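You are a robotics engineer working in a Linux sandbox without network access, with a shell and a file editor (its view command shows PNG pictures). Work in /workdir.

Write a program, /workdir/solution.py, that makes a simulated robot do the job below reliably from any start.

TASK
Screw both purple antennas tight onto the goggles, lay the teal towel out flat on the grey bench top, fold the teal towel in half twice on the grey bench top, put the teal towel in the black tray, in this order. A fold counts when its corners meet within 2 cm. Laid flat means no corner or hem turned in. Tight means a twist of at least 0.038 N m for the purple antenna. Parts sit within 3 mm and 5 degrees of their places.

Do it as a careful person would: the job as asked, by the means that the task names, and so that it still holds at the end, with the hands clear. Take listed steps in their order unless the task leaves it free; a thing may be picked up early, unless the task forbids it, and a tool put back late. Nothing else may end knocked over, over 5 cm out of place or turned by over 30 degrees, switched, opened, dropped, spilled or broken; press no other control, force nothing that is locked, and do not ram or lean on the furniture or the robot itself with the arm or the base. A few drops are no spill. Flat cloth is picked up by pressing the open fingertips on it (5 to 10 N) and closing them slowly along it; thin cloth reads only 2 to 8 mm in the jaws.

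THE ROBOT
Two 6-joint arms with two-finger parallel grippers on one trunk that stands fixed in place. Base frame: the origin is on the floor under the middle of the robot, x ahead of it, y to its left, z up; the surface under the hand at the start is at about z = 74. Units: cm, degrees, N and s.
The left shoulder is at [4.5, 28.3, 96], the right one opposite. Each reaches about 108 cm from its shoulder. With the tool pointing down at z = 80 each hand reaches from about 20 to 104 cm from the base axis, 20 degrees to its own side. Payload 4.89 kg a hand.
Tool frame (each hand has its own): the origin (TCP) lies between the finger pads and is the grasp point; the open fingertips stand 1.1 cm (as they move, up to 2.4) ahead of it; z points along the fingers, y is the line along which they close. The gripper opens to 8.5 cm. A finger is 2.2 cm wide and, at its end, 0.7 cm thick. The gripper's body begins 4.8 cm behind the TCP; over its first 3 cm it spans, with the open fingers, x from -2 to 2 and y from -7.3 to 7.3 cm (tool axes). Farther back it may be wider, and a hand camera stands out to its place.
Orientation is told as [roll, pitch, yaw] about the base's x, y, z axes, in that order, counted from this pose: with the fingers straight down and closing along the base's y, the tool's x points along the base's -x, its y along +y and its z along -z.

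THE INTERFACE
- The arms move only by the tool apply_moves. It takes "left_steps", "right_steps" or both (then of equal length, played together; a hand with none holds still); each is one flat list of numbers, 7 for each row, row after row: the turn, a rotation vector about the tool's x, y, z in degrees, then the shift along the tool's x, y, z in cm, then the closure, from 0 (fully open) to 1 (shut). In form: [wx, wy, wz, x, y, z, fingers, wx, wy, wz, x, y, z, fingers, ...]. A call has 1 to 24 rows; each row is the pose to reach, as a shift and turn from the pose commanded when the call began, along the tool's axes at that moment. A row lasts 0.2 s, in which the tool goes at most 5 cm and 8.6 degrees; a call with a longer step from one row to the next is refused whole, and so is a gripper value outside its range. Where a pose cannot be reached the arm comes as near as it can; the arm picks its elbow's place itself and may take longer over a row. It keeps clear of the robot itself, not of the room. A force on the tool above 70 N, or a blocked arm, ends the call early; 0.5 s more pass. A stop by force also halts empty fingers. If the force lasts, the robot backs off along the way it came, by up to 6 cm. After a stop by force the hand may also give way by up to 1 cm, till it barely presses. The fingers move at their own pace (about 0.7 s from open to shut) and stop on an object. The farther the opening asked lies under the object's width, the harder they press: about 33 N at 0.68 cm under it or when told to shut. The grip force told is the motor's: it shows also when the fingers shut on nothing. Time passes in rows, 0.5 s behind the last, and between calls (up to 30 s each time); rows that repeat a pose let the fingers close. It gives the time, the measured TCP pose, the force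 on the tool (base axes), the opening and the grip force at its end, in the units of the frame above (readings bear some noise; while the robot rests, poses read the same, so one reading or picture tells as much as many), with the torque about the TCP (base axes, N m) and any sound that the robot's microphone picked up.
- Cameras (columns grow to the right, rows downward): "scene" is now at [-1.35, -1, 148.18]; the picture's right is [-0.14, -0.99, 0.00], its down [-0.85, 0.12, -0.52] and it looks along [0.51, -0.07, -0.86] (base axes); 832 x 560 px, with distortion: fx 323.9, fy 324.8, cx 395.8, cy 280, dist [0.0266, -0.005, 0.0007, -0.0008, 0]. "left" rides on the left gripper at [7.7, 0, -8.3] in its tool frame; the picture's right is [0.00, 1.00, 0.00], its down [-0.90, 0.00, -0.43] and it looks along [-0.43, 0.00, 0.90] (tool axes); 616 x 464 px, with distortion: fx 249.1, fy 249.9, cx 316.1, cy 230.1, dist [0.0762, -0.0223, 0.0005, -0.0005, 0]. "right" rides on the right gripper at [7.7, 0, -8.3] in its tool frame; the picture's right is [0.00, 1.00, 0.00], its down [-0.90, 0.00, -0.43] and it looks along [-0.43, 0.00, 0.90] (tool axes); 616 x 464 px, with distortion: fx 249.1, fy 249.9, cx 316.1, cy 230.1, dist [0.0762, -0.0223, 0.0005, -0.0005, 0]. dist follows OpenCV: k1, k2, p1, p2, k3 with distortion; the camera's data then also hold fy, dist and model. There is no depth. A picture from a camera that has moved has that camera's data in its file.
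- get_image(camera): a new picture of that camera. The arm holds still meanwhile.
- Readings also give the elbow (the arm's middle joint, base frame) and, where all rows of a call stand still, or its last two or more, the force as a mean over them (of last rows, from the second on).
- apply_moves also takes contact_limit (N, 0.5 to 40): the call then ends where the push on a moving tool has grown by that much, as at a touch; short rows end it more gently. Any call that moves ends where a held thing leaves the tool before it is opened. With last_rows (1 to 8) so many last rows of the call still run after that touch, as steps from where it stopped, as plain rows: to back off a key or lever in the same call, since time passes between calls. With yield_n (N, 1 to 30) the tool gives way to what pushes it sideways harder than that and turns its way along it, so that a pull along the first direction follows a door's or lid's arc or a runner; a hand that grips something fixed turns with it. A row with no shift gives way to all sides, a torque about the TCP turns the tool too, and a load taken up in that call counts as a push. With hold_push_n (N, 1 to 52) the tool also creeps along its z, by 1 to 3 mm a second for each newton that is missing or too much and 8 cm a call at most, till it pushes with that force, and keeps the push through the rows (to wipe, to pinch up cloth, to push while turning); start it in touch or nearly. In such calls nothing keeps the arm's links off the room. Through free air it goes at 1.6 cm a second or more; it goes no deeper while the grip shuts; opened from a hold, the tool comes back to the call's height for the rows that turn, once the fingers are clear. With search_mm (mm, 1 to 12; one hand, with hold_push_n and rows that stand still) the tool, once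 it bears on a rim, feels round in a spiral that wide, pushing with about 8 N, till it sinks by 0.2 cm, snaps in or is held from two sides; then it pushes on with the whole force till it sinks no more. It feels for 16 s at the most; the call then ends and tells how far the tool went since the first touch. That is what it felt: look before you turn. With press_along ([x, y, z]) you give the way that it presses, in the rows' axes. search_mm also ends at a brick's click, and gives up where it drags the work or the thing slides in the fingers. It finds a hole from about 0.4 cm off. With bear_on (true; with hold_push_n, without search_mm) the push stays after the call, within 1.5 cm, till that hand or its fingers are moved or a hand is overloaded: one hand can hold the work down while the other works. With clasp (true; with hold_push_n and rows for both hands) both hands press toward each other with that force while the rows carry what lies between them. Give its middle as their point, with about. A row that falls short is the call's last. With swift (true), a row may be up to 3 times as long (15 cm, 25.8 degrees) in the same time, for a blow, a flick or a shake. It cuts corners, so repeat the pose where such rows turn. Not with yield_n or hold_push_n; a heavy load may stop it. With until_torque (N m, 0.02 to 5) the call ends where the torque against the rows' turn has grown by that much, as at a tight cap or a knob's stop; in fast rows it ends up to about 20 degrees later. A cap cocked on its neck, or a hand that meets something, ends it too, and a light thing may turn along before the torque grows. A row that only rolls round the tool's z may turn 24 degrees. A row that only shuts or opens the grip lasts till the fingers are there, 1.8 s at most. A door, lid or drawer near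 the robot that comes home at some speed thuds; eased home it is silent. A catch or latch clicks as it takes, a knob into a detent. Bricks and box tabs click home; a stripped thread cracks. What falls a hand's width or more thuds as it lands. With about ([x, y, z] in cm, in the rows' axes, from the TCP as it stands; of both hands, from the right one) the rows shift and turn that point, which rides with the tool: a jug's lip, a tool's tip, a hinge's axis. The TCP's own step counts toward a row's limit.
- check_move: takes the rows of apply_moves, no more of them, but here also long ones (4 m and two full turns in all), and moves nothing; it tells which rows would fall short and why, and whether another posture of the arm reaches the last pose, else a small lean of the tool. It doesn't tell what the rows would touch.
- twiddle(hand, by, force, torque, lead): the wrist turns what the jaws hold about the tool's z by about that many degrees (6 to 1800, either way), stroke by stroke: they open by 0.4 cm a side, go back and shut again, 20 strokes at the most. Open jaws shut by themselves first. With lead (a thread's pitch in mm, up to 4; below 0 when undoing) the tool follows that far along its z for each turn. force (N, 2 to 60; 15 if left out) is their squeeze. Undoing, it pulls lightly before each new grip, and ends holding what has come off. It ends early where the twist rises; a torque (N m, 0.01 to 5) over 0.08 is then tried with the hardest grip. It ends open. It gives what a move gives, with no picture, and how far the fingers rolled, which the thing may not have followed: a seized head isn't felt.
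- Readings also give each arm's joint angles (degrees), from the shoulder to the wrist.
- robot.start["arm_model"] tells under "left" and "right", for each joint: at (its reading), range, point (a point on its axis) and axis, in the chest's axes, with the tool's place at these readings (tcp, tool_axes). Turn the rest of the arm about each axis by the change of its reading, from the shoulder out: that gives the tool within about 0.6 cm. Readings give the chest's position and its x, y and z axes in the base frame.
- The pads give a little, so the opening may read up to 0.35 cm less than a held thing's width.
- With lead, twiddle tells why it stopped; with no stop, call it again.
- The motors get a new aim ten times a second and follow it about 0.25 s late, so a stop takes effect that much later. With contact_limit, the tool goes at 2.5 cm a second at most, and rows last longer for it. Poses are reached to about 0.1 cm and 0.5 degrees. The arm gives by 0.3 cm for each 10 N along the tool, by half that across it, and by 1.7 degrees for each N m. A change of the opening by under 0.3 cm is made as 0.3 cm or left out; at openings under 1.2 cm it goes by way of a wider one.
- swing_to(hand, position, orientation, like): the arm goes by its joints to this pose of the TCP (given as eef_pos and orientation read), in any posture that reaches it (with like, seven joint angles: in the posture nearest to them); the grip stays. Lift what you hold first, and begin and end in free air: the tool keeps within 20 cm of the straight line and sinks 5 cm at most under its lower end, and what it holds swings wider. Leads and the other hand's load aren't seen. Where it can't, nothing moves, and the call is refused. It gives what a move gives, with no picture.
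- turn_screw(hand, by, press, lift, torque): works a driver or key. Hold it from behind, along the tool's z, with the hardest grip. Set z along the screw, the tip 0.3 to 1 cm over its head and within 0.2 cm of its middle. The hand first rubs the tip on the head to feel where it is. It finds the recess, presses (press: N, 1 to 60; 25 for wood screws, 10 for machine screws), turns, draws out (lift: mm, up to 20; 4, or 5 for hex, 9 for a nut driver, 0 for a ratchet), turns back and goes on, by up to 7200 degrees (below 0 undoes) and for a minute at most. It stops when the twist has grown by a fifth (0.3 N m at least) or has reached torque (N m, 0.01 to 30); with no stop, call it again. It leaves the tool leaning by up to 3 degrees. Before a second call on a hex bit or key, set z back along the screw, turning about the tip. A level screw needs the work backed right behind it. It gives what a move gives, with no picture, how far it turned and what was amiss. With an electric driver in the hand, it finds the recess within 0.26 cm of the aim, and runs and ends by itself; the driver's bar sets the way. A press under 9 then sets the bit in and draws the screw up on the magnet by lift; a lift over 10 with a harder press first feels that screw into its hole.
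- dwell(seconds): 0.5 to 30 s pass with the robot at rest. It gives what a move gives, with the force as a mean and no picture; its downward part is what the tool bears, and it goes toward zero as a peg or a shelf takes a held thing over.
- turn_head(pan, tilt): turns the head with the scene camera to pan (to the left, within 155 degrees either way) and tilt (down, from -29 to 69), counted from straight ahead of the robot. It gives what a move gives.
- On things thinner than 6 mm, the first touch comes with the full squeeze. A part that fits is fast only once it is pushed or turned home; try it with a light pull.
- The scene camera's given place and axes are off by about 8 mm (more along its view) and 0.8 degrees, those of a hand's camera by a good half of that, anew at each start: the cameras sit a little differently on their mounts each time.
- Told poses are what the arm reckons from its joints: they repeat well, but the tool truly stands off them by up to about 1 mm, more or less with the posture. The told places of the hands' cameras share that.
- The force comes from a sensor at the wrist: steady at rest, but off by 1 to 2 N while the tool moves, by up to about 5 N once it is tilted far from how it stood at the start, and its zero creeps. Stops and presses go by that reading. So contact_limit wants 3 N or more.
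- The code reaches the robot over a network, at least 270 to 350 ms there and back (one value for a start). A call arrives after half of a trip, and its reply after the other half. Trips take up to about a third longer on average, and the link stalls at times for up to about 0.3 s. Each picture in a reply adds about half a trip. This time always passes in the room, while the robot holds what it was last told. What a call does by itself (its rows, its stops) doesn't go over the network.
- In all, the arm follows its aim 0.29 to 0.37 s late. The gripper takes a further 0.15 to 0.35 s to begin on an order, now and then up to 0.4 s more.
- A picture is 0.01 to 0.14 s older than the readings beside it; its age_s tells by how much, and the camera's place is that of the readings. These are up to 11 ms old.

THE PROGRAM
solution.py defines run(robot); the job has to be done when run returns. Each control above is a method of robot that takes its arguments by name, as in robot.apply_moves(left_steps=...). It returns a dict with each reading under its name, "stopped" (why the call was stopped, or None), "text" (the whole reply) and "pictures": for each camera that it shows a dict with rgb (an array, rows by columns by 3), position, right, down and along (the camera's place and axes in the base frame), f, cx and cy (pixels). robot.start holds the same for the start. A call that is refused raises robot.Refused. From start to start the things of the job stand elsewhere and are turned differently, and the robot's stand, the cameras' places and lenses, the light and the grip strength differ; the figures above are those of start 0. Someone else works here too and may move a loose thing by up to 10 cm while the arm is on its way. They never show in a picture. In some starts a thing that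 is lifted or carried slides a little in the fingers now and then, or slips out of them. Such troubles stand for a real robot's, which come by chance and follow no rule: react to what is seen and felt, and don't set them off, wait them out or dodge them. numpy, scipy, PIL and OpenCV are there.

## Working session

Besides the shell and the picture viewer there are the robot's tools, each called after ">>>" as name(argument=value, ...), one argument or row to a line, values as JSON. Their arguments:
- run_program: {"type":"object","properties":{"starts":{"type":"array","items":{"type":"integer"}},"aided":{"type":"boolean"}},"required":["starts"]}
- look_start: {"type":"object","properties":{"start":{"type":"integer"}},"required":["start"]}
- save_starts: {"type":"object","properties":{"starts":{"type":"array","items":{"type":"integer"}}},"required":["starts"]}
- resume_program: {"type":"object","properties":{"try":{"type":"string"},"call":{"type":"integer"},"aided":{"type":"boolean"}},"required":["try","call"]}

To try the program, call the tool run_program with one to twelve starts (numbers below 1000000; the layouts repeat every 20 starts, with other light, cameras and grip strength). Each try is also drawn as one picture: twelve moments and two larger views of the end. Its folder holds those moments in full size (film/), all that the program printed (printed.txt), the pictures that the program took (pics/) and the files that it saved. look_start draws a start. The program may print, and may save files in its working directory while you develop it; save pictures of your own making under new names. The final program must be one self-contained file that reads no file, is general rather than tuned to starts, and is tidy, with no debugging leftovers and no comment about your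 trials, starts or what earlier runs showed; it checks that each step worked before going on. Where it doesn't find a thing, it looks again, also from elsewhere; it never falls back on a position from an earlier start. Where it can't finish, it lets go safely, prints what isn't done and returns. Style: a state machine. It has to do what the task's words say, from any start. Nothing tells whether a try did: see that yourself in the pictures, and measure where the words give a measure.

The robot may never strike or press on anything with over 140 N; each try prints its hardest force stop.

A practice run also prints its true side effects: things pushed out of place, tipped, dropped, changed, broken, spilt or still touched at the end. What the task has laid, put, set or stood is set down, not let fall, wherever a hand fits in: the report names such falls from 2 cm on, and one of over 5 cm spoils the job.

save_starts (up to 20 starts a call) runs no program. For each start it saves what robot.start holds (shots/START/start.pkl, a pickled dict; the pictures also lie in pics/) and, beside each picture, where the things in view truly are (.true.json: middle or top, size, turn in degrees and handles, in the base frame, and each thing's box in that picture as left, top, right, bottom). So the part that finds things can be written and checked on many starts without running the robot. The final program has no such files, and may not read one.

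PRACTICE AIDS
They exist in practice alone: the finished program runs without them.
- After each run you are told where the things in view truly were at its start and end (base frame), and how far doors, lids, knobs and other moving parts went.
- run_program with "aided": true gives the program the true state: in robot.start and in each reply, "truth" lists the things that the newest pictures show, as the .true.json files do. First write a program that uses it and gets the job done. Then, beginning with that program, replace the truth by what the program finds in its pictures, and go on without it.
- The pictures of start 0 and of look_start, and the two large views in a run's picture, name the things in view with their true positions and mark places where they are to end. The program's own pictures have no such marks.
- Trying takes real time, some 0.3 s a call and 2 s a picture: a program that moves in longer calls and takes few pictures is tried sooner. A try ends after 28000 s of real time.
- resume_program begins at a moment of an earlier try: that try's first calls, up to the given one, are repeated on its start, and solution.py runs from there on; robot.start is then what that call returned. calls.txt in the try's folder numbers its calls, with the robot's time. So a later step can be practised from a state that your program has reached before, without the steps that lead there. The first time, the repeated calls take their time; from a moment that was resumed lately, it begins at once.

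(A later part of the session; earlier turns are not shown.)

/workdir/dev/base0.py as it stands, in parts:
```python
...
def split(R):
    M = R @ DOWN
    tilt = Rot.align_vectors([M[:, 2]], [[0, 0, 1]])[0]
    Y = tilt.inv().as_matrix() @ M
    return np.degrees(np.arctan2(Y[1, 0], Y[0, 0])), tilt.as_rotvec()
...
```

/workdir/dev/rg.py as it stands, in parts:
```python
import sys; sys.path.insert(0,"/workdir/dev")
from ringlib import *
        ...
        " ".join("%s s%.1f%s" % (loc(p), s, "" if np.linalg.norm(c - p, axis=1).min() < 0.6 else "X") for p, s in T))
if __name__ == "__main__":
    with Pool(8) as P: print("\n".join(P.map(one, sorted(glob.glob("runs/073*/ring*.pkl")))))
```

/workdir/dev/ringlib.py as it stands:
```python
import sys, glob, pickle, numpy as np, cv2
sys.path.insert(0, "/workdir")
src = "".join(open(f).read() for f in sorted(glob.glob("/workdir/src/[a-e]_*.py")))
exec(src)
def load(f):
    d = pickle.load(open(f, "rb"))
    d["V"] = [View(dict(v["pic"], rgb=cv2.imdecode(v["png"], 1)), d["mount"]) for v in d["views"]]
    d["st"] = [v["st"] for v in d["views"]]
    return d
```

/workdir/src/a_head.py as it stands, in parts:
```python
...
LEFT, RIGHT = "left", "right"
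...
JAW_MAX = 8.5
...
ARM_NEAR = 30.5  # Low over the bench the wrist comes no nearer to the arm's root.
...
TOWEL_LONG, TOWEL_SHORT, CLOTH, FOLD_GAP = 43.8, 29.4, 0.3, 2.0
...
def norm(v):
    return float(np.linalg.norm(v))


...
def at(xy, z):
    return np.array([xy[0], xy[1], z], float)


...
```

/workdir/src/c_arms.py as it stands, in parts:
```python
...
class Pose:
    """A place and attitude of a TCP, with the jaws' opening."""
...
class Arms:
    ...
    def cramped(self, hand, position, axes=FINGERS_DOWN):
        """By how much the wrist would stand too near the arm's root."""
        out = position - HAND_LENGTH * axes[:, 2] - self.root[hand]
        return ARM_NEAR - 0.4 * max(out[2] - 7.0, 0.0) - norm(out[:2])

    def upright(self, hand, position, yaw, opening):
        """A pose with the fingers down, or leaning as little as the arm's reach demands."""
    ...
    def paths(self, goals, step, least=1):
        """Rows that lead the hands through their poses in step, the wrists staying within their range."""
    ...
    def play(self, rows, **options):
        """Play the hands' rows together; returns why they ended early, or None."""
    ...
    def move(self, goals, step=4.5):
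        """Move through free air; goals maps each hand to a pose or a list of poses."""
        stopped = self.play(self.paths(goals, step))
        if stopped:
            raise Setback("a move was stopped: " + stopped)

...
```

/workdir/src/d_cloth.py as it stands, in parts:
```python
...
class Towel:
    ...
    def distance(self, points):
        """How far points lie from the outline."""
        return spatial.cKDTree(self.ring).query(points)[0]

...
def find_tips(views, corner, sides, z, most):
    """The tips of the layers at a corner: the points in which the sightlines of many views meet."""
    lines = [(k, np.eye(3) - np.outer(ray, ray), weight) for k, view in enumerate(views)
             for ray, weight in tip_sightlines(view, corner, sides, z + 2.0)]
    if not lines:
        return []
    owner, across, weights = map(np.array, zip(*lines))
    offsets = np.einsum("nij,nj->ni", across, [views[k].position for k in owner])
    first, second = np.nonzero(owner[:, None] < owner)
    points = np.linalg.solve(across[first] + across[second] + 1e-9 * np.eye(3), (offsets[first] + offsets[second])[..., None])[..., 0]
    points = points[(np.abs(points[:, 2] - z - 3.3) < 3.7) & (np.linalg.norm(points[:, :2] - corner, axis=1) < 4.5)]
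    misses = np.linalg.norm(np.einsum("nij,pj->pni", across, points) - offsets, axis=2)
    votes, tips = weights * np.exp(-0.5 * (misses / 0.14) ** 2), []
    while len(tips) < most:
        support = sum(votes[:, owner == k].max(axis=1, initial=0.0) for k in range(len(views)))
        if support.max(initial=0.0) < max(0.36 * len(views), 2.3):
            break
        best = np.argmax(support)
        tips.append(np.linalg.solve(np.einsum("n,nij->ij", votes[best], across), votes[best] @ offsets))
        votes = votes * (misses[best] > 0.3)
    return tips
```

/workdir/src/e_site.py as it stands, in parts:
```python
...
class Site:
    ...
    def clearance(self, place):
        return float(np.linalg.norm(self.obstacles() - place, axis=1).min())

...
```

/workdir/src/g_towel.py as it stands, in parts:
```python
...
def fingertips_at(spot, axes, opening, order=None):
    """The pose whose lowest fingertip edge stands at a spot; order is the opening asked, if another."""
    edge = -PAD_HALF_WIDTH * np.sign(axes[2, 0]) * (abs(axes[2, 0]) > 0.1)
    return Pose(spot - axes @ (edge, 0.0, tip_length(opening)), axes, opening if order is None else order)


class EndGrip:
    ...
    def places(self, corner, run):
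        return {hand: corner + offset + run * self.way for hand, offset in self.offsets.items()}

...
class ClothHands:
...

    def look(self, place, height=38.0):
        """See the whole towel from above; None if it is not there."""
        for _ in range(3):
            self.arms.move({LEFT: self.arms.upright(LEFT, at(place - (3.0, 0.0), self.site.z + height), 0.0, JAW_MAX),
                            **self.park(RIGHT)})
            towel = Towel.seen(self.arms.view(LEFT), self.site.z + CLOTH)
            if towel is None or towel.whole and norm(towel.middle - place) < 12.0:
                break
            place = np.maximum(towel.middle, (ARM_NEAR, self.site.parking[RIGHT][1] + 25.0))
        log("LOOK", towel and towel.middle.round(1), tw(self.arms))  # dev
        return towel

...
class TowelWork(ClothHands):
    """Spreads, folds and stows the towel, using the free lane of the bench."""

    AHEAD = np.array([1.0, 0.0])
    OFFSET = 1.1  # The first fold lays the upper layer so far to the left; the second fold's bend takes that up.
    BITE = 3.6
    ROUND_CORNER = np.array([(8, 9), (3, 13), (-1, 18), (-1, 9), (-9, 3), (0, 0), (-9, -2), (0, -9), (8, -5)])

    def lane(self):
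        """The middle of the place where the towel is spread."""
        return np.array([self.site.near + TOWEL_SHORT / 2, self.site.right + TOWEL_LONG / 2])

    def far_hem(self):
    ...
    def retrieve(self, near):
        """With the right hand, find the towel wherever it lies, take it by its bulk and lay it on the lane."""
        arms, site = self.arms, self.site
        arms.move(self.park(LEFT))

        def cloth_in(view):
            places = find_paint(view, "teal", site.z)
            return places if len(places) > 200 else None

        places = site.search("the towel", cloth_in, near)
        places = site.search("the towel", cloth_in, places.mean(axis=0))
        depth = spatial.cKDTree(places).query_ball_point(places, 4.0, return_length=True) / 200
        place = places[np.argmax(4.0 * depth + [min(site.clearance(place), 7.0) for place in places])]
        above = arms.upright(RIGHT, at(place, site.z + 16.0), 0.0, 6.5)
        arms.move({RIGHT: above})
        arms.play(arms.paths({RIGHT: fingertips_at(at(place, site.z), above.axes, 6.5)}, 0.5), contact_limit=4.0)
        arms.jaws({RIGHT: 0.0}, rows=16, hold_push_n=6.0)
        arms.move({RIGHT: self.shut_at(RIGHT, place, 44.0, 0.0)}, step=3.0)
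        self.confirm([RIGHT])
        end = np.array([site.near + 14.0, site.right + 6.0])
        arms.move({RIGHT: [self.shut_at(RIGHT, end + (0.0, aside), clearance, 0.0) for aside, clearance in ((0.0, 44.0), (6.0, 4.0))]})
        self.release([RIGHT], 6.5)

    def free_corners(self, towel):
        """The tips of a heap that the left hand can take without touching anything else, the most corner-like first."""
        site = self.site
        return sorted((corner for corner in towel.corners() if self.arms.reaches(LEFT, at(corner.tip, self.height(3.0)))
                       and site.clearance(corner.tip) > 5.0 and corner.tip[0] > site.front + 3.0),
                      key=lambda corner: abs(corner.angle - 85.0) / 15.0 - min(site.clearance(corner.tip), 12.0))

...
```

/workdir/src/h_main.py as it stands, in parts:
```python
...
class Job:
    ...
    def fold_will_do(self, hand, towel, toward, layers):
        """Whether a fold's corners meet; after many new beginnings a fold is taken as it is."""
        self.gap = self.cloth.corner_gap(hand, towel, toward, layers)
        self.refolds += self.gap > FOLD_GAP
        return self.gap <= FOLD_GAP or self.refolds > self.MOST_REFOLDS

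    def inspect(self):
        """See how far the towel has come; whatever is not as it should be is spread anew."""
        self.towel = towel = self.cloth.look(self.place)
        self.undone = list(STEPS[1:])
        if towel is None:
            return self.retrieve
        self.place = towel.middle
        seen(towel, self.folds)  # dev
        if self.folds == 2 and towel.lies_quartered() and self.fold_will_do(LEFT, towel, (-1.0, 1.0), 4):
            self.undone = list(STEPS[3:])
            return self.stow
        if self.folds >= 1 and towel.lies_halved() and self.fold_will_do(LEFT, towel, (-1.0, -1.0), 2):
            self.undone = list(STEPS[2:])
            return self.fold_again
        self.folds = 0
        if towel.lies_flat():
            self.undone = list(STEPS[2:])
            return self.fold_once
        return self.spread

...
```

View /workdir/v/t303.png

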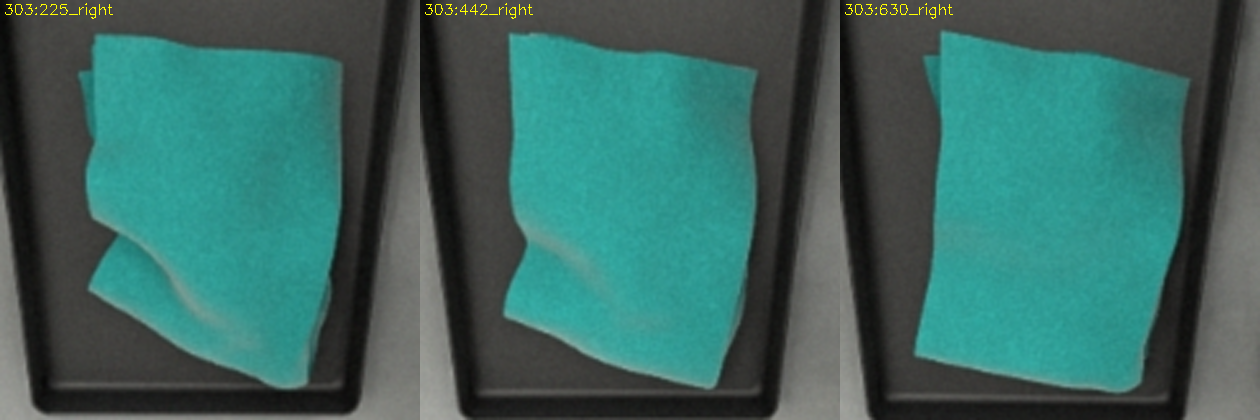

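```bash
cd /workdir; python3 - <<'E'
import re
def sub(f,a,b):
    s=open(f).read(); assert s.count(a)==1,(f,a,s.count(a)); open(f,"w").write(s.replace(a,b))
g="src/g_towel.py"
sub(g,"OFFSET = 1.1 ","OFFSET = 0.9 ")
sub(g,'''        for _ in range(3):
            self.arms.move({LEFT: self.arms.upright(LEFT, at(place - (3.0, 0.0), self.site.z + height), 0.0, JAW_MAX),''','''        for _ in range(3):
            place = np.maximum(place, (ARM_NEAR, self.left_hands_limit()))
            self.arms.move({LEFT: self.arms.upright(LEFT, at(place - (3.0, 0.0), self.site.z + height), 0.0, JAW_MAX),''')
sub(g,"            place = np.maximum(towel.middle, (ARM_NEAR, self.site.parking[RIGHT][1] + 25.0))\n","            place = towel.middle\n")
sub(g,'''    def look(self, place, height=38.0):''','''    def left_hands_limit(self):
        """How far to the right the left hand may go while the right one is parked."""
        return self.site.parking[RIGHT][1] + 25.0

    def look(self, place, height=38.0):''')
sub(g,'''        place = places[np.argmax(4.0 * depth + [min(site.clearance(place), 7.0) for place in places])]
        above = arms.upright(RIGHT, at(place, site.z + 16.0), 0.0, 6.5)
        arms.move({RIGHT: above})
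        arms.play(arms.paths({RIGHT: fingertips_at(at(place, site.z), above.axes, 6.5)}, 0.5), contact_limit=4.0)
''','''        room = [min(site.clearance(place), 7.0) - max(arms.cramped(RIGHT, at(place, site.z)) + 3.0, 0.0) for place in places]
        place = places[np.argmax(4.0 * depth + room)]
        axes = arms.upright(RIGHT, at(place, site.z + 2.0), 0.0, 6.5).axes
        arms.move({RIGHT: [arms.upright(RIGHT, at(place, site.z + 16.0), 0.0, 6.5), Pose(at(place, site.z + 10.0), axes, 6.5)]})
        arms.play(arms.paths({RIGHT: fingertips_at(at(place, site.z), axes, 6.5)}, 0.5), contact_limit=4.0)
''')
sub(g,'''                       and site.clearance(corner.tip) > 5.0 and corner.tip[0] > site.front + 3.0),''','''                       and site.clearance(corner.tip) > 5.0 and np.all(corner.tip > (site.front + 3.0, self.left_hands_limit() - 5.0))),''')
d="src/d_cloth.py"
sub(d,'''    votes, tips = weights * np.exp(-0.5 * (misses / 0.14) ** 2), []
''','''    votes, tips = weights * np.exp(-0.5 * (misses / 0.14) ** 2), []
    doubt = 3.0 * np.maximum((points[:, :2] - corner) @ sides[0] - 1.3, 0.0)
''')
sub(d,'''for k in range(len(views)))
        if support.max(initial=0.0) < max(0.36 * len(views), 2.3):''','''for k in range(len(views))) - doubt
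        if support.max(initial=0.0) < 2.0:''')
sub(d,'''    """The tips of the layers at a corner: the points in which the sightlines of many views meet."""''','''    """The tips of the layers at a corner: the points in which the sightlines of many views meet.

    Points well along the first, shorter side need more support, since the fingers leave ridges there.
    """''')
h="src/h_main.py"
sub(h,'''        self.refolds += self.gap > FOLD_GAP
''','''        self.refolds += self.gap > FOLD_GAP
        print(f"the corners of {layers} layers lie {self.gap:.1f} cm apart")
''')
E
cat > dev/rg2.py <<'E'
import sys; sys.path.insert(0,"/workdir/dev")
from ringlib import *
from multiprocessing import Pool
def one(f):
    d = load(f); c = d["corners"]; n=len(c)
    if "sides" not in d: return None
    T = find_tips(d["V"], d["tip"], d["sides"], d["z"], n)
    est = max((norm((a - b)[:2]) for a, b in itertools.combinations(T, 2)), default=0.0); true = spatial.distance.pdist(c[:, :2]).max()
    return "%s %s n%d tips %d est %.2f true %.2f %s" % (f[5:].replace("_start", " ").replace(".pkl", ""), d["tag"], len(d["V"]), len(T), est, true, {(0,0):"",(1,1):"caught",(1,0):"FALSE REJ",(0,1):"MISSED"}[(int(est>2),int(true>2))])
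if __name__ == "__main__":
    with Pool(2) as P: print("\n".join(sorted(filter(None,P.map(one, sorted(glob.glob("runs/07[23]*/ring*.pkl")))),key=lambda s:s.split()[2])))
E
python3 dev/rg2.py; grep -h "^SITE" runs/073*/log.txt; python3 - <<'E'
import json,glob
for f in sorted(glob.glob("/workdir/shots/*/**/*scene*.true.json",recursive=True))[:20]:
    d=json.load(open(f)); 
    t=[x for x in (d if isinstance(d,list) else d.get("things",d)) if "towel" in str(x)[:80]]
    print(f[15:22],str(t)[:230])
E
```

```text
073 300/ring1 left2 n9 tips 2 est 1.74 true 1.84 
073 301/ring1 left2 n9 tips 2 est 1.55 true 1.60 
073 302/ring1 left2 n9 tips 2 est 1.45 true 1.50 
073 302/ring4 left2 n9 tips 1 est 0.00 true 2.04 MISSED
073 303/ring1 left2 n9 tips 2 est 1.65 true 1.73 
073 303/ring3 left2 n9 tips 2 est 1.67 true 1.61 
073 303/ring5 left2 n9 tips 1 est 0.00 true 1.75 
073 304/ring1 left2 n9 tips 2 est 2.37 true 2.42 caught
073 304/ring3 left2 n9 tips 2 est 1.64 true 1.60 
073 305/ring1 left2 n9 tips 1 est 0.00 true 2.02 MISSED
073 305/ring4 left2 n9 tips 2 est 2.10 true 2.00 caught
073 306/ring1 left2 n9 tips 2 est 1.84 true 1.84 
073 307/ring1 left2 n9 tips 2 est 1.71 true 1.70 
073 307/ring4 left2 n9 tips 2 est 1.66 true 1.50 
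073 307/ring6 left2 n9 tips 2 est 1.86 true 1.70 
073 312/ring1 left2 n9 tips 2 est 1.76 true 1.71 
073 312/ring3 left2 n9 tips 2 est 1.74 true 1.73 
073 315/ring1 left2 n9 tips 1 est 0.00 true 1.04 
073 316/ring1 left2 n9 tips 2 est 1.66 true 1.70 
073 316/ring4 left2 n9 tips 2 est 1.62 true 1.60 
073 319/ring1 left2 n9 tips 2 est 1.34 true 1.36 
073 300/ring2 left4 n9 tips 3 est 0.76 true 1.03 
073 301/ring2 left4 n9 tips 3 est 1.73 true 1.63 
073 302/ring2 left4 n9 tips 4 est 3.25 true 3.21 caught
073 302/ring5 left4 n9 tips 4 est 1.61 true 1.42 
073 303/ring2 left4 n9 tips 3 est 0.73 true 0.64 
073 303/ring4 left4 n9 tips 3 est 1.37 true 1.30 
073 303/ring6 left4 n9 tips 4 est 0.93 true 0.81 
073 304/ring2 left4 n9 tips 3 est 1.34 true 1.39 
073 304/ring4 left4 n9 tips 3 est 1.05 true 1.12 
073 305/ring2 left4 n9 tips 3 est 0.78 true 1.03 
073 305/ring5 left4 n9 tips 2 est 0.89 true 1.41 
073 306/ring2 left4 n9 tips 3 est 1.38 true 1.32 
073 307/ring2 left4 n9 tips 4 est 1.78 true 1.73 
073 307/ring5 left4 n9 tips 3 est 0.89 true 0.71 
073 307/ring7 left4 n9 tips 4 est 0.90 true 2.09 MISSED
073 312/ring2 left4 n9 tips 4 est 2.34 true 2.22 caught
073 312/ring4 left4 n9 tips 3 est 1.30 true 1.06 
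073 315/ring2 left4 n9 tips 4 est 2.76 true 2.45 caught
073 316/ring2 left4 n9 tips 2 est 0.89 true 1.10 
073 316/ring5 left4 n9 tips 3 est 0.85 true 1.21 
073 319/ring2 left4 n9 tips 1 est 0.00 true 2.65 MISSED
073 300/ring3 right4 n8 tips 3 est 1.73 true 1.72 
073 301/ring3 right4 n9 tips 4 est 1.31 true 1.30 
073 302/ring3 right4 n9 tips 3 est 2.47 true 2.90 caught
073 302/ring6 right4 n9 tips 4 est 1.72 true 1.77 
073 303/ring7 right4 n9 tips 3 est 1.62 true 1.84 
073 304/ring5 right4 n9 tips 4 est 0.78 true 0.95 
073 305/ring3 right4 n7 tips 3 est 1.66 true 2.12 MISSED
073 305/ring6 right4 n7 tips 2 est 0.72 true 1.30 
073 306/ring3 right4 n7 tips 3 est 1.24 true 1.17 
073 307/ring3 right4 n9 tips 3 est 4.47 true 4.53 caught
073 307/ring8 right4 n9 tips 4 est 1.00 true 0.78 
073 312/ring5 right4 n8 tips 3 est 1.17 true 1.30 
073 315/ring3 right4 n8 tips 3 est 1.47 true 2.12 MISSED
073 316/ring3 right4 n9 tips 4 est 2.19 true 2.26 caught
073 316/ring6 right4 n9 tips 4 est 0.89 true 0.76 
073 319/ring3 right4 n9 tips 4 est 1.55 true 1.63 
SITE 37.0 7.48275307390602 19.865396867922932 [47.98024574  3.90304724]
SITE 37.0 -8.0 24.969565182841762 [ 51.65220266 -10.37502137]
SITE 38.255009426848716 5.990727457156281 34.755009426848716 [53.0114464  11.96563974]
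SITE 37.0 -5.844101640069455 29.79668132964249 [61.90358584 -2.03053825]
SITE 38.45066176543545 -4.714387134969083 34.95066176543545 [57.42098534 -4.90057045]
SITE 37.0 4.856242948509253 20.20603302566667 [48.69778056 11.10045543]
SITE 37.0 2.7312892802510715 19.704705836241445 [47.06286445  2.16419165]
SITE 37.0 1.7450345527294342 30.058985832401603 [57.18497185 -3.17883757]
SITE 37.0 8.88957335958718 20.496179026529415 [50.02820551 16.04726847]
SITE 37.0 3.66108846597099 20.346433417408505 [49.59598964  7.00936708]
SITE 37.0 -7.077991718473008 24.83500892831387 [45.83976732 -8.694085  ]
SITE 43.57992428669083 11.610885275253493 40.07992428669083 [62.87420779 12.42348777]
0/pics/ [{'name': 'teal towel', 'centre': [47.5, 4.2, 76.1], 'corners': [[38.9, -5.5, 74.7], [56.9, -2.2, 74.3], [64.9, 5.4, 74.3], [40.1, 15.3, 75.2]], 'top_z': 81.2, 'own_corners': [[45.8, 6.1, 74.3], [38.9, -5.5, 74.7], [64.9, 5.4, 74.
1/pics/ [{'name': 'teal towel', 'centre': [51.1, -10.5, 76.5], 'corners': [[43.0, 0.7, 74.3], [43.7, -19.6, 74.9], [59.8, -17.5, 76.2], [52.9, 1.2, 74.3]], 'top_z': 82.6, 'own_corners': [[49.5, -8.0, 74.3], [43.7, -19.6, 74.9], [57.8, -6.
10/pics [{'name': 'teal towel', 'centre': [59.3, 8.0, 76.6], 'corners': [[52.6, -2.2, 74.7], [67.8, 1.0, 75.1], [61.1, 19.7, 74.3], [52.4, 19.3, 74.3]], 'top_z': 83.3, 'own_corners': [[56.9, 11.1, 74.3], [52.6, -2.2, 74.7], [64.9, 13.5, 7
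100/pic [{'name': 'teal towel', 'centre': [47.5, 4.2, 76.1], 'corners': [[38.9, -5.5, 74.7], [56.9, -2.1, 74.3], [64.9, 5.4, 74.3], [40.1, 15.3, 75.2]], 'top_z': 81.2, 'own_corners': [[45.8, 6.1, 74.3], [38.9, -5.5, 74.7], [64.9, 5.4, 74.
101/pic [{'name': 'teal towel', 'centre': [51.1, -10.5, 76.5], 'corners': [[43.0, 0.7, 74.3], [43.7, -19.6, 74.9], [59.8, -17.5, 76.2], [52.9, 1.2, 74.3]], 'top_z': 82.6, 'own_corners': [[49.5, -8.0, 74.3], [43.7, -19.6, 74.9], [57.8, -6.
102/pic [{'name': 'teal towel', 'centre': [53.7, 11.9, 76.6], 'corners': [[45.5, 23.1, 74.3], [46.9, 2.2, 74.9], [62.8, 5.7, 76.8], [55.6, 23.8, 75.8]], 'top_z': 81.4, 'own_corners': [[51.4, 15.5, 74.3], [46.9, 2.2, 74.9], [61.7, 16.2, 74
103/pic [{'name': 'teal towel', 'centre': [61.2, -1.1, 76.6], 'corners': [[52.7, -9.6, 74.7], [71.4, -7.8, 75.7], [64.7, 9.9, 74.3], [55.0, 10.9, 76.0]], 'top_z': 82.3, 'own_corners': [[60.4, 1.2, 74.3], [52.7, -9.6, 74.7], [68.4, -9.6, 7
104/pic [{'name': 'teal towel', 'centre': [56.0, -4.2, 76.3], 'corners': [[46.8, 5.4, 74.3], [50.1, -14.2, 74.3], [66.0, -9.8, 74.7], [56.6, 8.1, 75.4]], 'top_z': 80.9, 'own_corners': [[54.9, -2.5, 74.3], [50.1, -14.2, 74.3], [65.8, 0.5, 
105/pic [{'name': 'teal towel', 'centre': [47.8, 11.7, 76.6], 'corners': [[40.9, 23.2, 74.3], [39.9, 3.5, 74.6], [56.7, 4.8, 75.2], [51.0, 23.5, 75.9]], 'top_z': 82.1, 'own_corners': [[46.9, 13.9, 74.3], [39.9, 3.5, 74.6], [53.8, 2.7, 75.
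106/pic [{'name': 'teal towel', 'centre': [47.1, 2.4, 76.3], 'corners': [[39.3, -5.7, 74.6], [57.4, -4.8, 77.1], [50.5, 14.2, 75.9], [40.4, 15.1, 74.3]], 'top_z': 80.9, 'own_corners': [[46.2, 4.3, 74.3], [39.3, -5.7, 74.6], [57.4, -4.8, 7
107/pic [{'name': 'teal towel', 'centre': [56.4, -2.0, 76.4], 'corners': [[48.6, 9.6, 74.3], [48.9, -10.9, 75.0], [64.4, -9.8, 74.4], [59.5, 9.9, 74.3]], 'top_z': 81.3, 'own_corners': [[54.9, 1.0, 74.3], [48.9, -10.9, 75.0], [63.9, -0.2, 
108/pic [{'name': 'teal towel', 'centre': [51.7, 3.7, 76.6], 'corners': [[44.0, 16.4, 74.3], [44.9, -5.7, 74.4], [57.4, -6.0, 78.8], [53.0, 16.3, 74.3]], 'top_z': 81.0, 'own_corners': [[50.4, 6.2, 74.3], [44.9, -5.7, 74.4], [57.4, -6.0, 7
109/pic [{'name': 'teal towel', 'centre': [59.8, 7.8, 76.5], 'corners': [[50.8, 0.2, 74.6], [64.9, -0.9, 75.6], [65.9, 14.9, 75.3], [56.1, 22.1, 74.3]], 'top_z': 82.4, 'own_corners': [[59.6, 10.8, 74.3], [50.8, 0.2, 74.6], [67.2, 10.9, 75
11/pics [{'name': 'teal towel', 'centre': [56.3, -2.4, 76.4], 'corners': [[49.9, -11.6, 74.5], [63.7, -10.6, 77.6], [60.5, 9.9, 74.3], [49.2, 11.2, 74.3]], 'top_z': 80.7, 'own_corners': [[55.4, 1.5, 74.3], [49.9, -11.6, 74.5], [63.7, -10.
110/pic [{'name': 'teal towel', 'centre': [59.3, 8.0, 76.6], 'corners': [[52.6, -2.2, 74.7], [67.8, 1.1, 75.1], [61.1, 19.7, 74.3], [52.4, 19.3, 74.3]], 'top_z': 83.3, 'own_corners': [[56.9, 11.2, 74.3], [52.6, -2.2, 74.7], [64.9, 13.5, 7
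111/pic [{'name': 'teal towel', 'centre': [56.3, -2.4, 76.4], 'corners': [[49.9, -11.5, 74.5], [63.7, -10.6, 77.6], [60.5, 9.9, 74.3], [49.2, 11.2, 74.3]], 'top_z': 80.7, 'own_corners': [[55.4, 1.5, 74.3], [49.9, -11.5, 74.5], [63.7, -10.
112/pic [{'name': 'teal towel', 'centre': [51.4, 15.7, 76.4], 'corners': [[42.4, 7.8, 74.6], [57.1, 7.2, 74.7], [62.2, 14.5, 77.0], [47.8, 30.5, 74.3]], 'top_z': 81.6, 'own_corners': [[50.3, 19.3, 74.3], [42.4, 7.8, 74.6], [59.1, 18.6, 75
113/pic [{'name': 'teal towel', 'centre': [55.8, 8.0, 76.5], 'corners': [[48.4, -1.1, 74.6], [63.2, -0.5, 75.5], [59.2, 19.9, 74.3], [49.0, 21.0, 74.3]], 'top_z': 81.1, 'own_corners': [[54.5, 11.2, 74.3], [48.4, -1.1, 74.6], [63.2, -0.5, 
114/pic [{'name': 'teal towel', 'centre': [68.0, -9.2, 76.5], 'corners': [[59.9, -17.9, 74.6], [77.8, -15.8, 74.9], [71.4, 2.0, 74.3], [61.5, 3.0, 74.3]], 'top_z': 81.1, 'own_corners': [[66.9, -6.7, 74.3], [59.9, -17.9, 74.6], [77.8, -15.
115/pic [{'name': 'teal towel', 'centre': [50.2, 7.8, 76.4], 'corners': [[43.2, 17.7, 74.3], [41.2, -0.4, 74.9], [61.3, 1.5, 75.8], [53.1, 19.1, 76.0]], 'top_z': 81.9, 'own_corners': [[48.9, 10.1, 74.3], [41.2, -0.4, 74.9], [56.9, -1.2, 7
```

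```bash
cd /workdir; cat src/b_view.py src/f_antenna.py
```

```text
# ---------------------------------------------------------------- pictures

# Each paint as a direction in the plane of (log R/G, log B/G), with the spread
# of that direction and the least strength that counts.
PAINTS = {
    "teal": (181.0, 13.0, 0.30),
    "purple": (61.0, 20.0, 0.40),
    "gold": (-77.0, 10.0, 0.38),
    "wood": (-57.0, 11.0, 0.24),
}


class View:
    """A picture with its camera; mount corrects the camera's told pose."""

    def __init__(self, picture, mount=None):
        self.rgb = picture["rgb"]
        self.lens = np.array([[picture["f"], 0, picture["cx"]],
                              [0, picture.get("fy", picture["f"]), picture["cy"]], [0, 0, 1.0]])
        self.dist = np.array(picture.get("dist", np.zeros(5)), float)
        told = np.column_stack([picture["right"], picture["down"], picture["along"]])
        self.axes = Rotation.from_matrix(told).as_matrix()
        self.position = np.array(picture["position"], float)
        if mount is not None:
            self.position = self.position + self.axes @ mount[:3]
            self.axes = self.axes @ Rotation.from_rotvec(mount[3:], degrees=True).as_matrix()
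        smooth = cv2.GaussianBlur(self.rgb.astype(np.float32), (0, 0), 0.8) + 6.0
        self.light = smooth.mean(axis=2)
        self.chroma = np.log(smooth[..., [0, 2]] / smooth[..., 1:2])
        grey = (np.linalg.norm(self.chroma, axis=2) < 0.25) & (self.light > 55) & (self.light < 235)
        self.grey = 120.0
        if grey.sum() > 2000:
            self.chroma -= np.median(self.chroma[grey], axis=0)
            self.grey = float(np.median(self.light[grey]))

    def pixels(self, in_camera):
        """Pixels of points given in the camera's own axes."""
        depth = np.maximum(in_camera[..., 2], 1e-3)
        x, y = in_camera[..., 0] / depth, in_camera[..., 1] / depth
        k1, k2, p1, p2, k3 = self.dist
        r2 = np.minimum(x * x + y * y, 3.5)
        gain = 1 + r2 * (k1 + r2 * (k2 + r2 * k3))
        u = x * gain + 2 * p1 * x * y + p2 * (r2 + 2 * x * x)
        v = y * gain + 2 * p2 * x * y + p1 * (r2 + 2 * y * y)
        return np.stack([u, v], axis=-1) * np.diag(self.lens)[:2] + self.lens[:2, 2]

    def project(self, points):
        return self.pixels((np.asarray(points, float) - self.position) @ self.axes)

    def rays(self, pixels):
        flat = cv2.undistortPoints(np.array(pixels, float).reshape(-1, 1, 2), self.lens, self.dist)
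        return np.column_stack([flat.reshape(-1, 2), np.ones(len(flat))]) @ self.axes.T

    def on_plane(self, pixels, z):
        """The places (x, y) at height z that these pixels show."""
        rays = self.rays(pixels)
        reach = (z - self.position[2]) / np.minimum(rays[:, 2:], -1e-3)
        return (self.position + rays * reach)[:, :2]

    def paint(self, name):
        direction, spread, least = PAINTS[name]
        a, b = self.chroma[..., 0], self.chroma[..., 1]
        off = np.abs(wrap(np.degrees(np.arctan2(b, a)) - direction))
        return (off < spread) & (np.hypot(a, b) > least) & (self.light > 0.2 * self.grey)

    def spots(self, name, least=3, last_row=CLEAR_ROWS):
        """The middle pixel of each patch of a paint."""
        mask = cv2.morphologyEx(self.paint(name).astype(np.uint8), cv2.MORPH_CLOSE, np.ones((3, 3), np.uint8))
        contours = cv2.findContours(mask, cv2.RETR_EXTERNAL, cv2.CHAIN_APPROX_SIMPLE)[0]
        moments = [cv2.moments(cv2.convexHull(contour)) for contour in contours]
        middles = [np.array([m["m10"], m["m01"]]) / m["m00"] for m in moments if m["m00"] >= least]
        return [middle for middle in middles if middle[1] < last_row]

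    def places(self, name, z):
        """Where the patches of a paint lie if they are at this height."""
        return [self.on_plane(spot, z)[0] for spot in self.spots(name)]

    def look_up(self, image, places, z):
        """The values of an image at places of this height; nan where those are out of sight."""
        pixels = self.project(raised(places, z))
        in_sight = np.all((pixels >= 0) & (pixels < (self.light.shape[1] - 1, CLEAR_ROWS)), axis=-1)
        return np.where(in_sight, sample(image.astype(np.float32), pixels), np.nan)

    def blackness(self):
        return np.clip((0.62 - self.light / self.grey) / 0.2, 0.0, 1.0) * (np.linalg.norm(self.chroma, axis=2) < 0.3)

    def clutter(self):
        """Where something other than the bare bench shows."""
        return (np.linalg.norm(self.chroma, axis=2) > 0.2) | (self.light < 0.45 * self.grey) | (self.light > 1.45 * self.grey)


def grid(middle, half, cell):
    ticks = np.arange(-half, half + cell / 2, cell)
    return middle + np.stack(np.meshgrid(ticks, ticks, indexing="ij"), axis=-1)


def sightings(views, name):
    """The points at which the lines of sight to patches of a paint meet, one line from each of two views."""
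    points = []
    for spots in itertools.product(*(view.spots(name, 25) for view in views)):
        across = [np.eye(3) - np.outer(*[unit(view.rays(spot)[0])] * 2) for view, spot in zip(views, spots)]
        point = np.linalg.solve(sum(across), sum(part @ view.position for part, view in zip(across, views)))
        if norm(across[0] @ (point - views[0].position)) < 0.6:
            points.append(point)
    return points


def sample(image, pixels):
    """Values of an image between its pixels."""
    return ndimage.map_coordinates(image, [pixels[..., 1], pixels[..., 0]], order=1, mode="nearest")


def pad_outline(opening):
    """Points on the rims of the two open pads, with the way out of the pad, in the tool frame."""
    points, outward = [], []
    for y in (-opening / 2, opening / 2):
        for x in np.linspace(-0.75, 0.75, 10):
            points.append((x, y, TIP_OPEN))
            outward.append((0, 0, 1))
        for z in np.linspace(TIP_OPEN - 3.3, TIP_OPEN - 0.5, 10):
            points += [(-PAD_HALF_WIDTH, y, z), (PAD_HALF_WIDTH, y, z)]
            outward += [(-1, 0, 0), (1, 0, 0)]
    return np.array(points, float), np.array(outward, float)


def fit_mount(view, tcp, axes, opening):
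    """The hand camera's mounting error (shift, turn) from where it sees the pads; also the fit's contrast."""
    points, outward = pad_outline(opening)
    rim = (points @ axes.T + tcp - view.position) @ view.axes
    beyond = rim + 0.01 * outward @ axes.T @ view.axes
    along = view.pixels(rim + 0.01 * np.cross(outward, (0, 1, 0)) @ axes.T @ view.axes) - view.pixels(rim)
    normal = np.stack([-along[:, 1], along[:, 0]], axis=1) / np.linalg.norm(along, axis=1, keepdims=True)
    normal *= np.sign(np.sum(normal * (view.pixels(beyond) - view.pixels(rim)), axis=1))[:, None]

    def contrast(pixels, image, step):
        inside, outside = sample(image, pixels - step * normal), sample(image, pixels + step * normal)
        return (outside - inside) / (outside + inside)

    steps = np.arange(-1.5, 1.51, 0.1)
    shifts = np.stack(np.meshgrid(steps[3:-3], steps[3:-3], steps, indexing="ij"), axis=-1).reshape(-1, 3)
    scores = np.minimum(contrast(view.pixels(rim - shifts[:, None]), view.light, 2.5), 0.3).mean(axis=1)
    mount = np.concatenate([shifts[np.argmax(scores)], np.zeros(3)])

    def seen(m):
        return view.pixels((rim - m[:3]) @ Rotation.from_rotvec(m[3:], degrees=True).as_matrix())

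    offsets = np.arange(-4.0, 4.01, 0.1)
    for _ in range(2):
        probes = seen(mount) + offsets[:, None, None] * normal
        slope = sample(view.light, probes + normal) - sample(view.light, probes - normal)
        edges = probes[np.argmax(slope, axis=0), np.arange(len(rim))]
        mount = optimize.least_squares(
            lambda m: np.concatenate([np.sum((seen(m) - edges) * normal, axis=1) / 0.3, m[3:] / (0.15, 0.15, 0.5)]),
            mount, loss="soft_l1").x
    misfit = np.abs(np.sum((seen(mount) - edges) * normal, axis=1))
    return mount, float(np.mean(misfit < 0.8))



# ---------------------------------------------------------------- handling the antennas

class Antenna:
    """A loose antenna: the middles of its cap and of its nut, and the views that showed them."""

    def __init__(self, cap, nut, views):
        self.cap, self.nut, self.views = cap, nut, views
        self.axis = unit(cap - nut)
        self.bearing = azimuth(self.axis)
        self.slope = float(np.degrees(np.arcsin(self.axis[2])))

    def clutter(self, z):
        """The places round it that neither view shows as bare bench."""
        places = grid(self.cap[:2], 8.0, 0.1).reshape(-1, 2)
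        bare = np.any([view.look_up(view.clutter(), places, z + 0.3) < 0.5 for view in self.views], axis=0)
        along, across = ((places - self.cap[:2]) @ heading(self.bearing + angle) for angle in (0.0, 90.0))
        own = (along < 1.45) & (along > -norm((self.cap - self.nut)[:2]) - 1.15) & (np.abs(across) < 1.15)
        return places[~bare & ~own]

    def grips(self, z):
        """Ways to take it from above as (place, yaw, opening), those that leave the fingers most room first."""
        way, aside = heading(self.bearing), heading(self.bearing + 90.0)
        choices = [(self.cap[:2] + slide * way + shift * aside, self.bearing + skew, 3.1,
                    0.3 * abs(slide) + 0.6 * abs(shift) + 0.012 * abs(skew))
                   for slide in (0.0, 0.4, -0.4, 0.8) for shift in (0.0, 0.35, -0.35) for skew in (0, 15, -15, 30, -30)]
        if abs(self.slope) < 15.0:
            choices += [(self.cap[:2] - 1.3 * way + shift * aside, self.bearing + 90.0, ANTENNA_LENGTH + 1.4, 0.45 + 0.6 * abs(shift))
                        for shift in (0.0, 0.35, -0.35)]
        clutter = self.clutter(z)

        def merit(choice):
            place, yaw, opening, cost = choice
            beyond = np.abs((clutter - place) @ np.array([heading(yaw), heading(yaw + 90.0)]).T) - (PAD_HALF_WIDTH, opening / 2 + 0.8)
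            gaps = np.linalg.norm(np.maximum(beyond, 0.0), axis=1)
            return gaps.min(initial=0.8) - min(0.01 * np.sum(gaps == 0), 2.0) - cost

        return [choice[:3] for choice in sorted(choices, key=merit, reverse=True)]


class AntennaWork:
    """Brings an antenna to a free spot, stands it on its nut, takes it from above and screws it onto a stud."""

    LAID_BEARING = 90.0
    CARRY = 10.5
    GRIP_OVER_FOOT = 5.0

    def __init__(self, arms, site):
        self.arms, self.site, self.spot = arms, site, site.free_spot()

    def lift(self, height):
        aim = self.arms.aim[RIGHT]
        self.arms.move({RIGHT: aim.but(at(aim.position, max(aim.position[2], self.site.z + height)))})

    def look_twice(self, place, height, opening, wrist_turns):
        """Two views from opposite sides; the errors of the camera's mount cancel between them."""
        arms, views = self.arms, []
        for wrist_turn in wrist_turns:
            position = at(place, self.site.z + height)
            arms.move({RIGHT: arms.upright(RIGHT, position, arms.facing(RIGHT, position) + wrist_turn, opening)})
            views.append(arms.view(RIGHT))
        return views

    def examine(self, place, attempt=0):
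        """The loose antenna at about this place, or None."""
        arms, z = self.arms, self.site.z
        first = 90.0 + (0.0, 60.0, -60.0)[attempt % 3]
        turns = sorted((first, first - 180.0), key=lambda t: abs(t - arms.wrist_turn(RIGHT, arms.aim[RIGHT].position, arms.yaw(RIGHT))))
        views = self.look_twice(place, 13.0, JAW_MAX, turns)
        caps = [cap for cap in sightings(views, "purple") if norm(cap[:2] - place) < 4.0 and -1.0 < cap[2] - z < 7.0]
        if not caps:
            return None
        cap = min(caps, key=lambda cap: norm(cap[:2] - place) + 0.3 * abs(cap[2] - z))
        nuts = sightings(views, "gold")
        if cap[2] - z > 2.6 and any(norm((nut - cap)[:2]) < 0.7 for nut in nuts):
            log("EXAM stands", cap.round(2), ants(arms))  # dev
            return Antenna(at(cap, z + CAP_OVER_FOOT), at(cap, z + CAP_OVER_FOOT - CAP_TO_NUT), views)
        nut = min(nuts, key=lambda nut: abs(norm(nut - cap) - CAP_TO_NUT), default=None)
        log("EXAM", cap.round(2), None if nut is None else nut.round(2), ants(arms))  # dev
        if nut is None or abs(norm(nut - cap) - CAP_TO_NUT) > 1.0:
            return None
        low = min(cap[2] - CAP_WIDTH / 2, nut[2] - 0.65)
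        settle = (z - low) * UP if low < z + 1.2 else 0.0
        return Antenna(cap + settle, nut + settle, views)

    def close_on(self, *widths):
        """Shut the jaws gently and make sure that they hold something of one of these widths."""
        self.arms.jaws({RIGHT: min(widths[0], self.arms.aim[RIGHT].opening) - 0.7}, rows=4)
        self.arms.jaws({RIGHT: 0.0})
        log("  closed", brief(self.arms, RIGHT))  # dev
        self.confirm(*widths)

    def confirm(self, *widths):
        if not any(-0.45 < self.arms.width(RIGHT) - width < 0.5 for width in widths):
            raise Setback("the antenna is not in the fingers")

    def set_down(self, pose, opening):
        """Lower what is held till it meets the bench, at about this pose, and let go."""
        arms = self.arms
        arms.move({RIGHT: [pose.but(at(pose.position, arms.aim[RIGHT].position[2])), pose.but(shift=1.0 * UP)]}, step=3.5)
        held = arms.holds(RIGHT)
        if not arms.touch(RIGHT, 2.0) or not held:
            raise Setback("the antenna was not set down")
        log("  set down %.2f" % (arms.measured(RIGHT).position[2] - pose.position[2]), brief(arms, RIGHT))  # dev
        arms.jaws({RIGHT: arms.width(RIGHT)})
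        arms.jaws({RIGHT: opening}, rows=6)
        self.lift(13.0)

    def fetch(self, antenna, attempt):
        """Take a lying antenna from above and lay it down at the free spot, turned for the next grip."""
        arms, z = self.arms, self.site.z
        grips = antenna.grips(z)
        place, yaw, opening = grips[(0, 0, 6, 15, 30)[attempt % 5]]
        endwise = opening > ANTENNA_LENGTH
        turning = wrap(self.LAID_BEARING - antenna.bearing if endwise else self.LAID_BEARING - yaw)
        yaw, turning = min(((yaw + flip, turning - share * turning) for flip in (0.0, 180.0) for share in (0.0, 0.5)),
                           key=lambda choice: max(abs(arms.wrist_turn(RIGHT, place, choice[0])),
                                                  abs(arms.wrist_turn(RIGHT, self.spot, sum(choice))), 160.0))
        axes = arms.upright(RIGHT, at(place, z + 3.0), yaw, opening).axes
        tips = at(place, max(antenna.cap[2] - CAP_WIDTH / 2, z) + 0.25)
        grip = Pose(tips - tip_length(opening - 1.4) * axes[:, 2] + PAD_HALF_WIDTH * abs(axes[2, 0]) * UP
                    + opening / 2 * abs(axes[2, 1]) * UP, axes, opening)
        log("FETCH", (place - antenna.cap[:2]).round(1), "skew %.0f open %.1f slope %.0f" % (wrap(yaw - antenna.bearing, 180), opening, antenna.slope))  # dev
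        arms.move({RIGHT: [grip.but(grip.position - run * axes[:, 2]) for run in (10.0, 6.0)]})
        if arms.play(arms.paths({RIGHT: grip}, 0.5), contact_limit=4.0):
            if arms.measured(RIGHT).position[2] > grip.position[2] + 0.6:
                raise Setback("the fingers met something beside the antenna")
            arms.move({RIGHT: arms.aim[RIGHT].but(shift=0.15 * UP)})
        width = ANTENNA_LENGTH if endwise else CAP_WIDTH
        self.close_on(width)
        grip = arms.aim[RIGHT]
        self.lift(self.CARRY + TIP_SHUT)
        self.confirm(width)
        level = turn(np.cross(UP, antenna.axis), antenna.slope * (abs(antenna.slope) > 15.0))
        swing = turn(UP, turning) @ level
        self.set_down(Pose(at(self.spot, z + CAP_WIDTH / 2) + swing @ (grip.position - antenna.cap), swing @ grip.axes, 0.0),
                      width + 1.8)

    def ready_to_stand(self, antenna):
        return (norm(antenna.cap[:2] - self.spot) < 3.5 and abs(antenna.slope) < 15.0
                and abs(wrap(antenna.bearing - self.LAID_BEARING)) < 30.0)

    def stand(self, antenna):
        """Take the cap with the fingers slanting toward the nut, turn the antenna upright and stand it on the spot."""
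        arms, z = self.arms, self.site.z
        axes = attitude(antenna.bearing, 45.0, antenna.bearing + 180.0)
        grip = Pose(at(antenna.cap, z + 0.25) - axes @ (-PAD_HALF_WIDTH, 0.0, TIP_SHUT), axes, 3.6)
        arms.move({RIGHT: [grip.but(shift=9.0 * UP), grip.but(shift=2.0 * UP)]})
        if arms.play(arms.paths({RIGHT: grip}, 0.5), contact_limit=4.0):
            arms.move({RIGHT: arms.aim[RIGHT].but(shift=0.2 * UP)})
        self.close_on(CAP_WIDTH)
        grip = arms.measured(RIGHT, 0.0)
        swing = turn(np.cross(at(heading(antenna.bearing), 0.0), UP), 90.0 - LYING_SLOPE)
        upright = Pose(at(self.spot, z + CAP_OVER_FOOT) + swing @ (grip.position - at(antenna.cap, z + CAP_WIDTH / 2)),
                       swing @ grip.axes, 0.0)
        arms.move({RIGHT: [grip.but(shift=4.0 * UP), upright.but(shift=3.0 * UP)]})
        self.confirm(CAP_WIDTH)
        self.set_down(upright, 4.4)

    def seen_in_hand(self, view):
        """How far ahead of the TCP the held antenna shows the lower rims of its cap and of its nut."""
        pose, found = self.arms.measured(RIGHT), []
        for paint, runs, radius in (("purple", np.arange(0.5, 3.8, 0.02), CAP_WIDTH / 2), ("gold", np.arange(3.0, 6.3, 0.02), 0.65)):
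            line = pose.position + radius * pose.axes[:, 0] + runs[:, None] * pose.axes[:, 2]
            painted = runs[sample(view.paint(paint).astype(np.float32), view.project(line)) > 0.5]
            if len(painted) < 10:
                raise Setback("the antenna cannot be seen in the hand")
            found.append(painted.max())
        return np.array(found)

    def take_upright(self, antenna):
        """Take a standing antenna from above; returns where its foot is in the tool frame."""
        arms = self.arms
        foot = antenna.cap - CAP_OVER_FOOT * UP
        grip = Pose(foot + self.GRIP_OVER_FOOT * UP, attitude(arms.yaw(RIGHT)), 3.4)
        arms.move({RIGHT: grip.but(shift=3.5 * UP)})
        if arms.play(arms.paths({RIGHT: grip}, 0.5), contact_limit=4.0):
            raise Setback("the fingers met the standing antenna")
        self.centre(np.array([0.0, 0.0, self.GRIP_OVER_FOOT]), foot)
        self.close_on(CAP_WIDTH)
        pose = arms.measured(RIGHT)
        return pose.axes.T @ (foot - pose.position) * (1.0, 0.0, 1.0)

    def centre(self, point, place):
        """Bring a point of the tool frame right over a place."""
        arms = self.arms
        for _ in range(3):
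            pose = arms.measured(RIGHT)
            off = place[:2] - (pose.position + pose.axes @ point)[:2]
            if norm(off) < 0.04:
                return
            arms.move({RIGHT: arms.aim[RIGHT].but(shift=at(off, 0.0))})

    def locate_stud(self, rims):
        """The exact place of a bare stud; rims is how the held antenna showed at first."""
        site = self.site
        self.lift(self.CARRY + self.GRIP_OVER_FOOT)
        for attempt in range(3):
            if attempt:
                site.goggles = site.search("the goggles", lambda view: find_goggles(view, site.z), site.goggles.middle, 26.0)
            for stud in site.goggles.bare[:1]:
                views = self.look_twice(stud, STUD_TOP + self.GRIP_OVER_FOOT + 5.0, 0.0, (-15.0, 165.0))
                self.confirm(CAP_WIDTH)
                log("  rims", rims.round(2), self.seen_in_hand(views[-1]).round(2))  # dev
                if np.any(np.abs(self.seen_in_hand(views[-1]) - rims) > (0.25, 0.5)):
                    raise Setback("the antenna has slid in the fingers")
                for point in sightings(views, "gold"):
                    if norm(point[:2] - stud) < 2.5 and abs(point[2] - site.z - STUD_TOP + 0.5) < 1.2:
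                        log("STUD", point.round(2), true_studs(self.arms))  # dev
                        return point[:2]
        raise Setback("no bare stud can be seen")

    def seat(self, stud, foot, rims):
        """Set the held antenna's nut over a stud; foot is its end in the tool frame."""
        arms, top = self.arms, self.site.z + STUD_TOP
        axes = attitude(arms.yaw(RIGHT))
        arms.move({RIGHT: Pose(at(stud, top + 0.7) - axes @ foot, axes, 0.0)}, step=2.0)
        self.centre(foot, stud)
        arms.touch(RIGHT, 1.8)
        for feeling in ({}, {"search_mm": 3.0}):
            arms.play({RIGHT: [arms.aim[RIGHT]] * 8}, hold_push_n=5.0, **feeling)
            slid = self.seen_in_hand(arms.view(RIGHT))[0] - rims[0]
            sunk = top - (arms.measured(RIGHT).position[2] - foot[2] - slid)
            log("SEAT sunk %.2f slid %.2f" % (sunk, slid), brief(arms, RIGHT), ants(arms))  # dev
            if 0.3 < sunk < 0.95:
                return
        self.unscrew()
        raise Setback("the nut did not go over the stud")

    def locate_seated(self, stud):
        """The antenna that stands on the stud at about this place."""
        height = self.site.z + SEATED_FOOT + CAP_OVER_FOOT
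        views = self.look_twice(stud, SEATED_FOOT + 13.0, JAW_MAX, (-15.0, 165.0))
        for cap in sightings(views, "purple"):
            if norm(cap[:2] - stud) < 2.5 and abs(cap[2] - height) < 1.5:
                return Antenna(at(cap, height), at(cap, height - CAP_TO_NUT), views)
        raise Setback("no antenna stands on the stud")

    # Screwing.

    def twist(self):
        return self.arms.reading["right_torque"][2]

    def roll(self, angles, **options):
        """Turn the held antenna in, bearing down so that the goggles stay put; returns why that ended early."""
        aim = self.arms.aim[RIGHT]
        rows = [aim.but(axes=aim.axes @ turn(UP, angle)) for angle in angles]
        return self.arms.play({RIGHT: rows}, hold_push_n=4.0, **options)

    def tighten(self, idle):
        """Turn on in small steps till the twist stands well over the idle reading; returns whether it did."""
        twists = [0.0]
        for _ in range(5):
            self.roll((2.5, 5.0, 5.0, 5.0, 5.0))
            twists.append(self.twist() - idle)
            if np.mean(twists[-2:]) > TIGHT_TWIST:
                log("TIGHT", np.round(twists, 3), ants(self.arms))  # dev
                return True
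        log("NOT TIGHT", np.round(twists, 3), ants(self.arms))  # dev
        return False

    def screw(self):
        """Run the seated antenna down in long strokes and tighten it."""
        arms, idle = self.arms, []
        for _ in range(3):
            arms.rest()
            idle.append(self.twist())
        for _ in range(7):
            tight = self.roll(np.linspace(12.0, 288.0, 24), until_torque=0.04) and self.tighten(np.mean(idle))
            log("  stroke", brief(arms, RIGHT)[:110], arms.reading["right_torque"], ants(arms))  # dev
            arms.jaws({RIGHT: 3.0})
            if tight:
                self.lift(STUD_TOP + self.CARRY)
                return
            idle.append(self.twist())
            aim = arms.aim[RIGHT]
            back = arms.wrist_turn(RIGHT, aim.position, arms.yaw(RIGHT)) - 165.0
            arms.move({RIGHT: aim.but(axes=aim.axes @ turn(UP, back))})
            idle.append(self.twist())
            self.close_on(CAP_WIDTH)
            idle.append(self.twist())
        self.unscrew()
        raise Setback("the antenna does not come tight")

    def unscrew(self):
        """Undo whatever thread has caught, so that the antenna can be lifted without the goggles."""
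        self.arms.note(self.arms.robot.twiddle(hand=RIGHT, by=-1400.0, lead=-THREAD_LEAD_MM), [RIGHT])

    def let_go(self):
        """Put what the hand may hold down at the free spot, and rise with open jaws."""
        arms, z = self.arms, self.site.z
        if arms.holds(RIGHT):
            self.lift(self.CARRY + self.GRIP_OVER_FOOT)
            aim = arms.aim[RIGHT]
            axes = turn(UP, arms.facing(RIGHT, self.spot) - arms.facing(RIGHT, aim.position)) @ aim.axes
            arms.move({RIGHT: [aim.but(at(self.spot, z + height), axes) for height in (self.CARRY + self.GRIP_OVER_FOOT, 7.0)]})
            arms.touch(RIGHT, 5.0)
        arms.jaws({RIGHT: min(arms.width(RIGHT) + 1.5, JAW_MAX)}, rows=4)
        self.lift(14.0)
```

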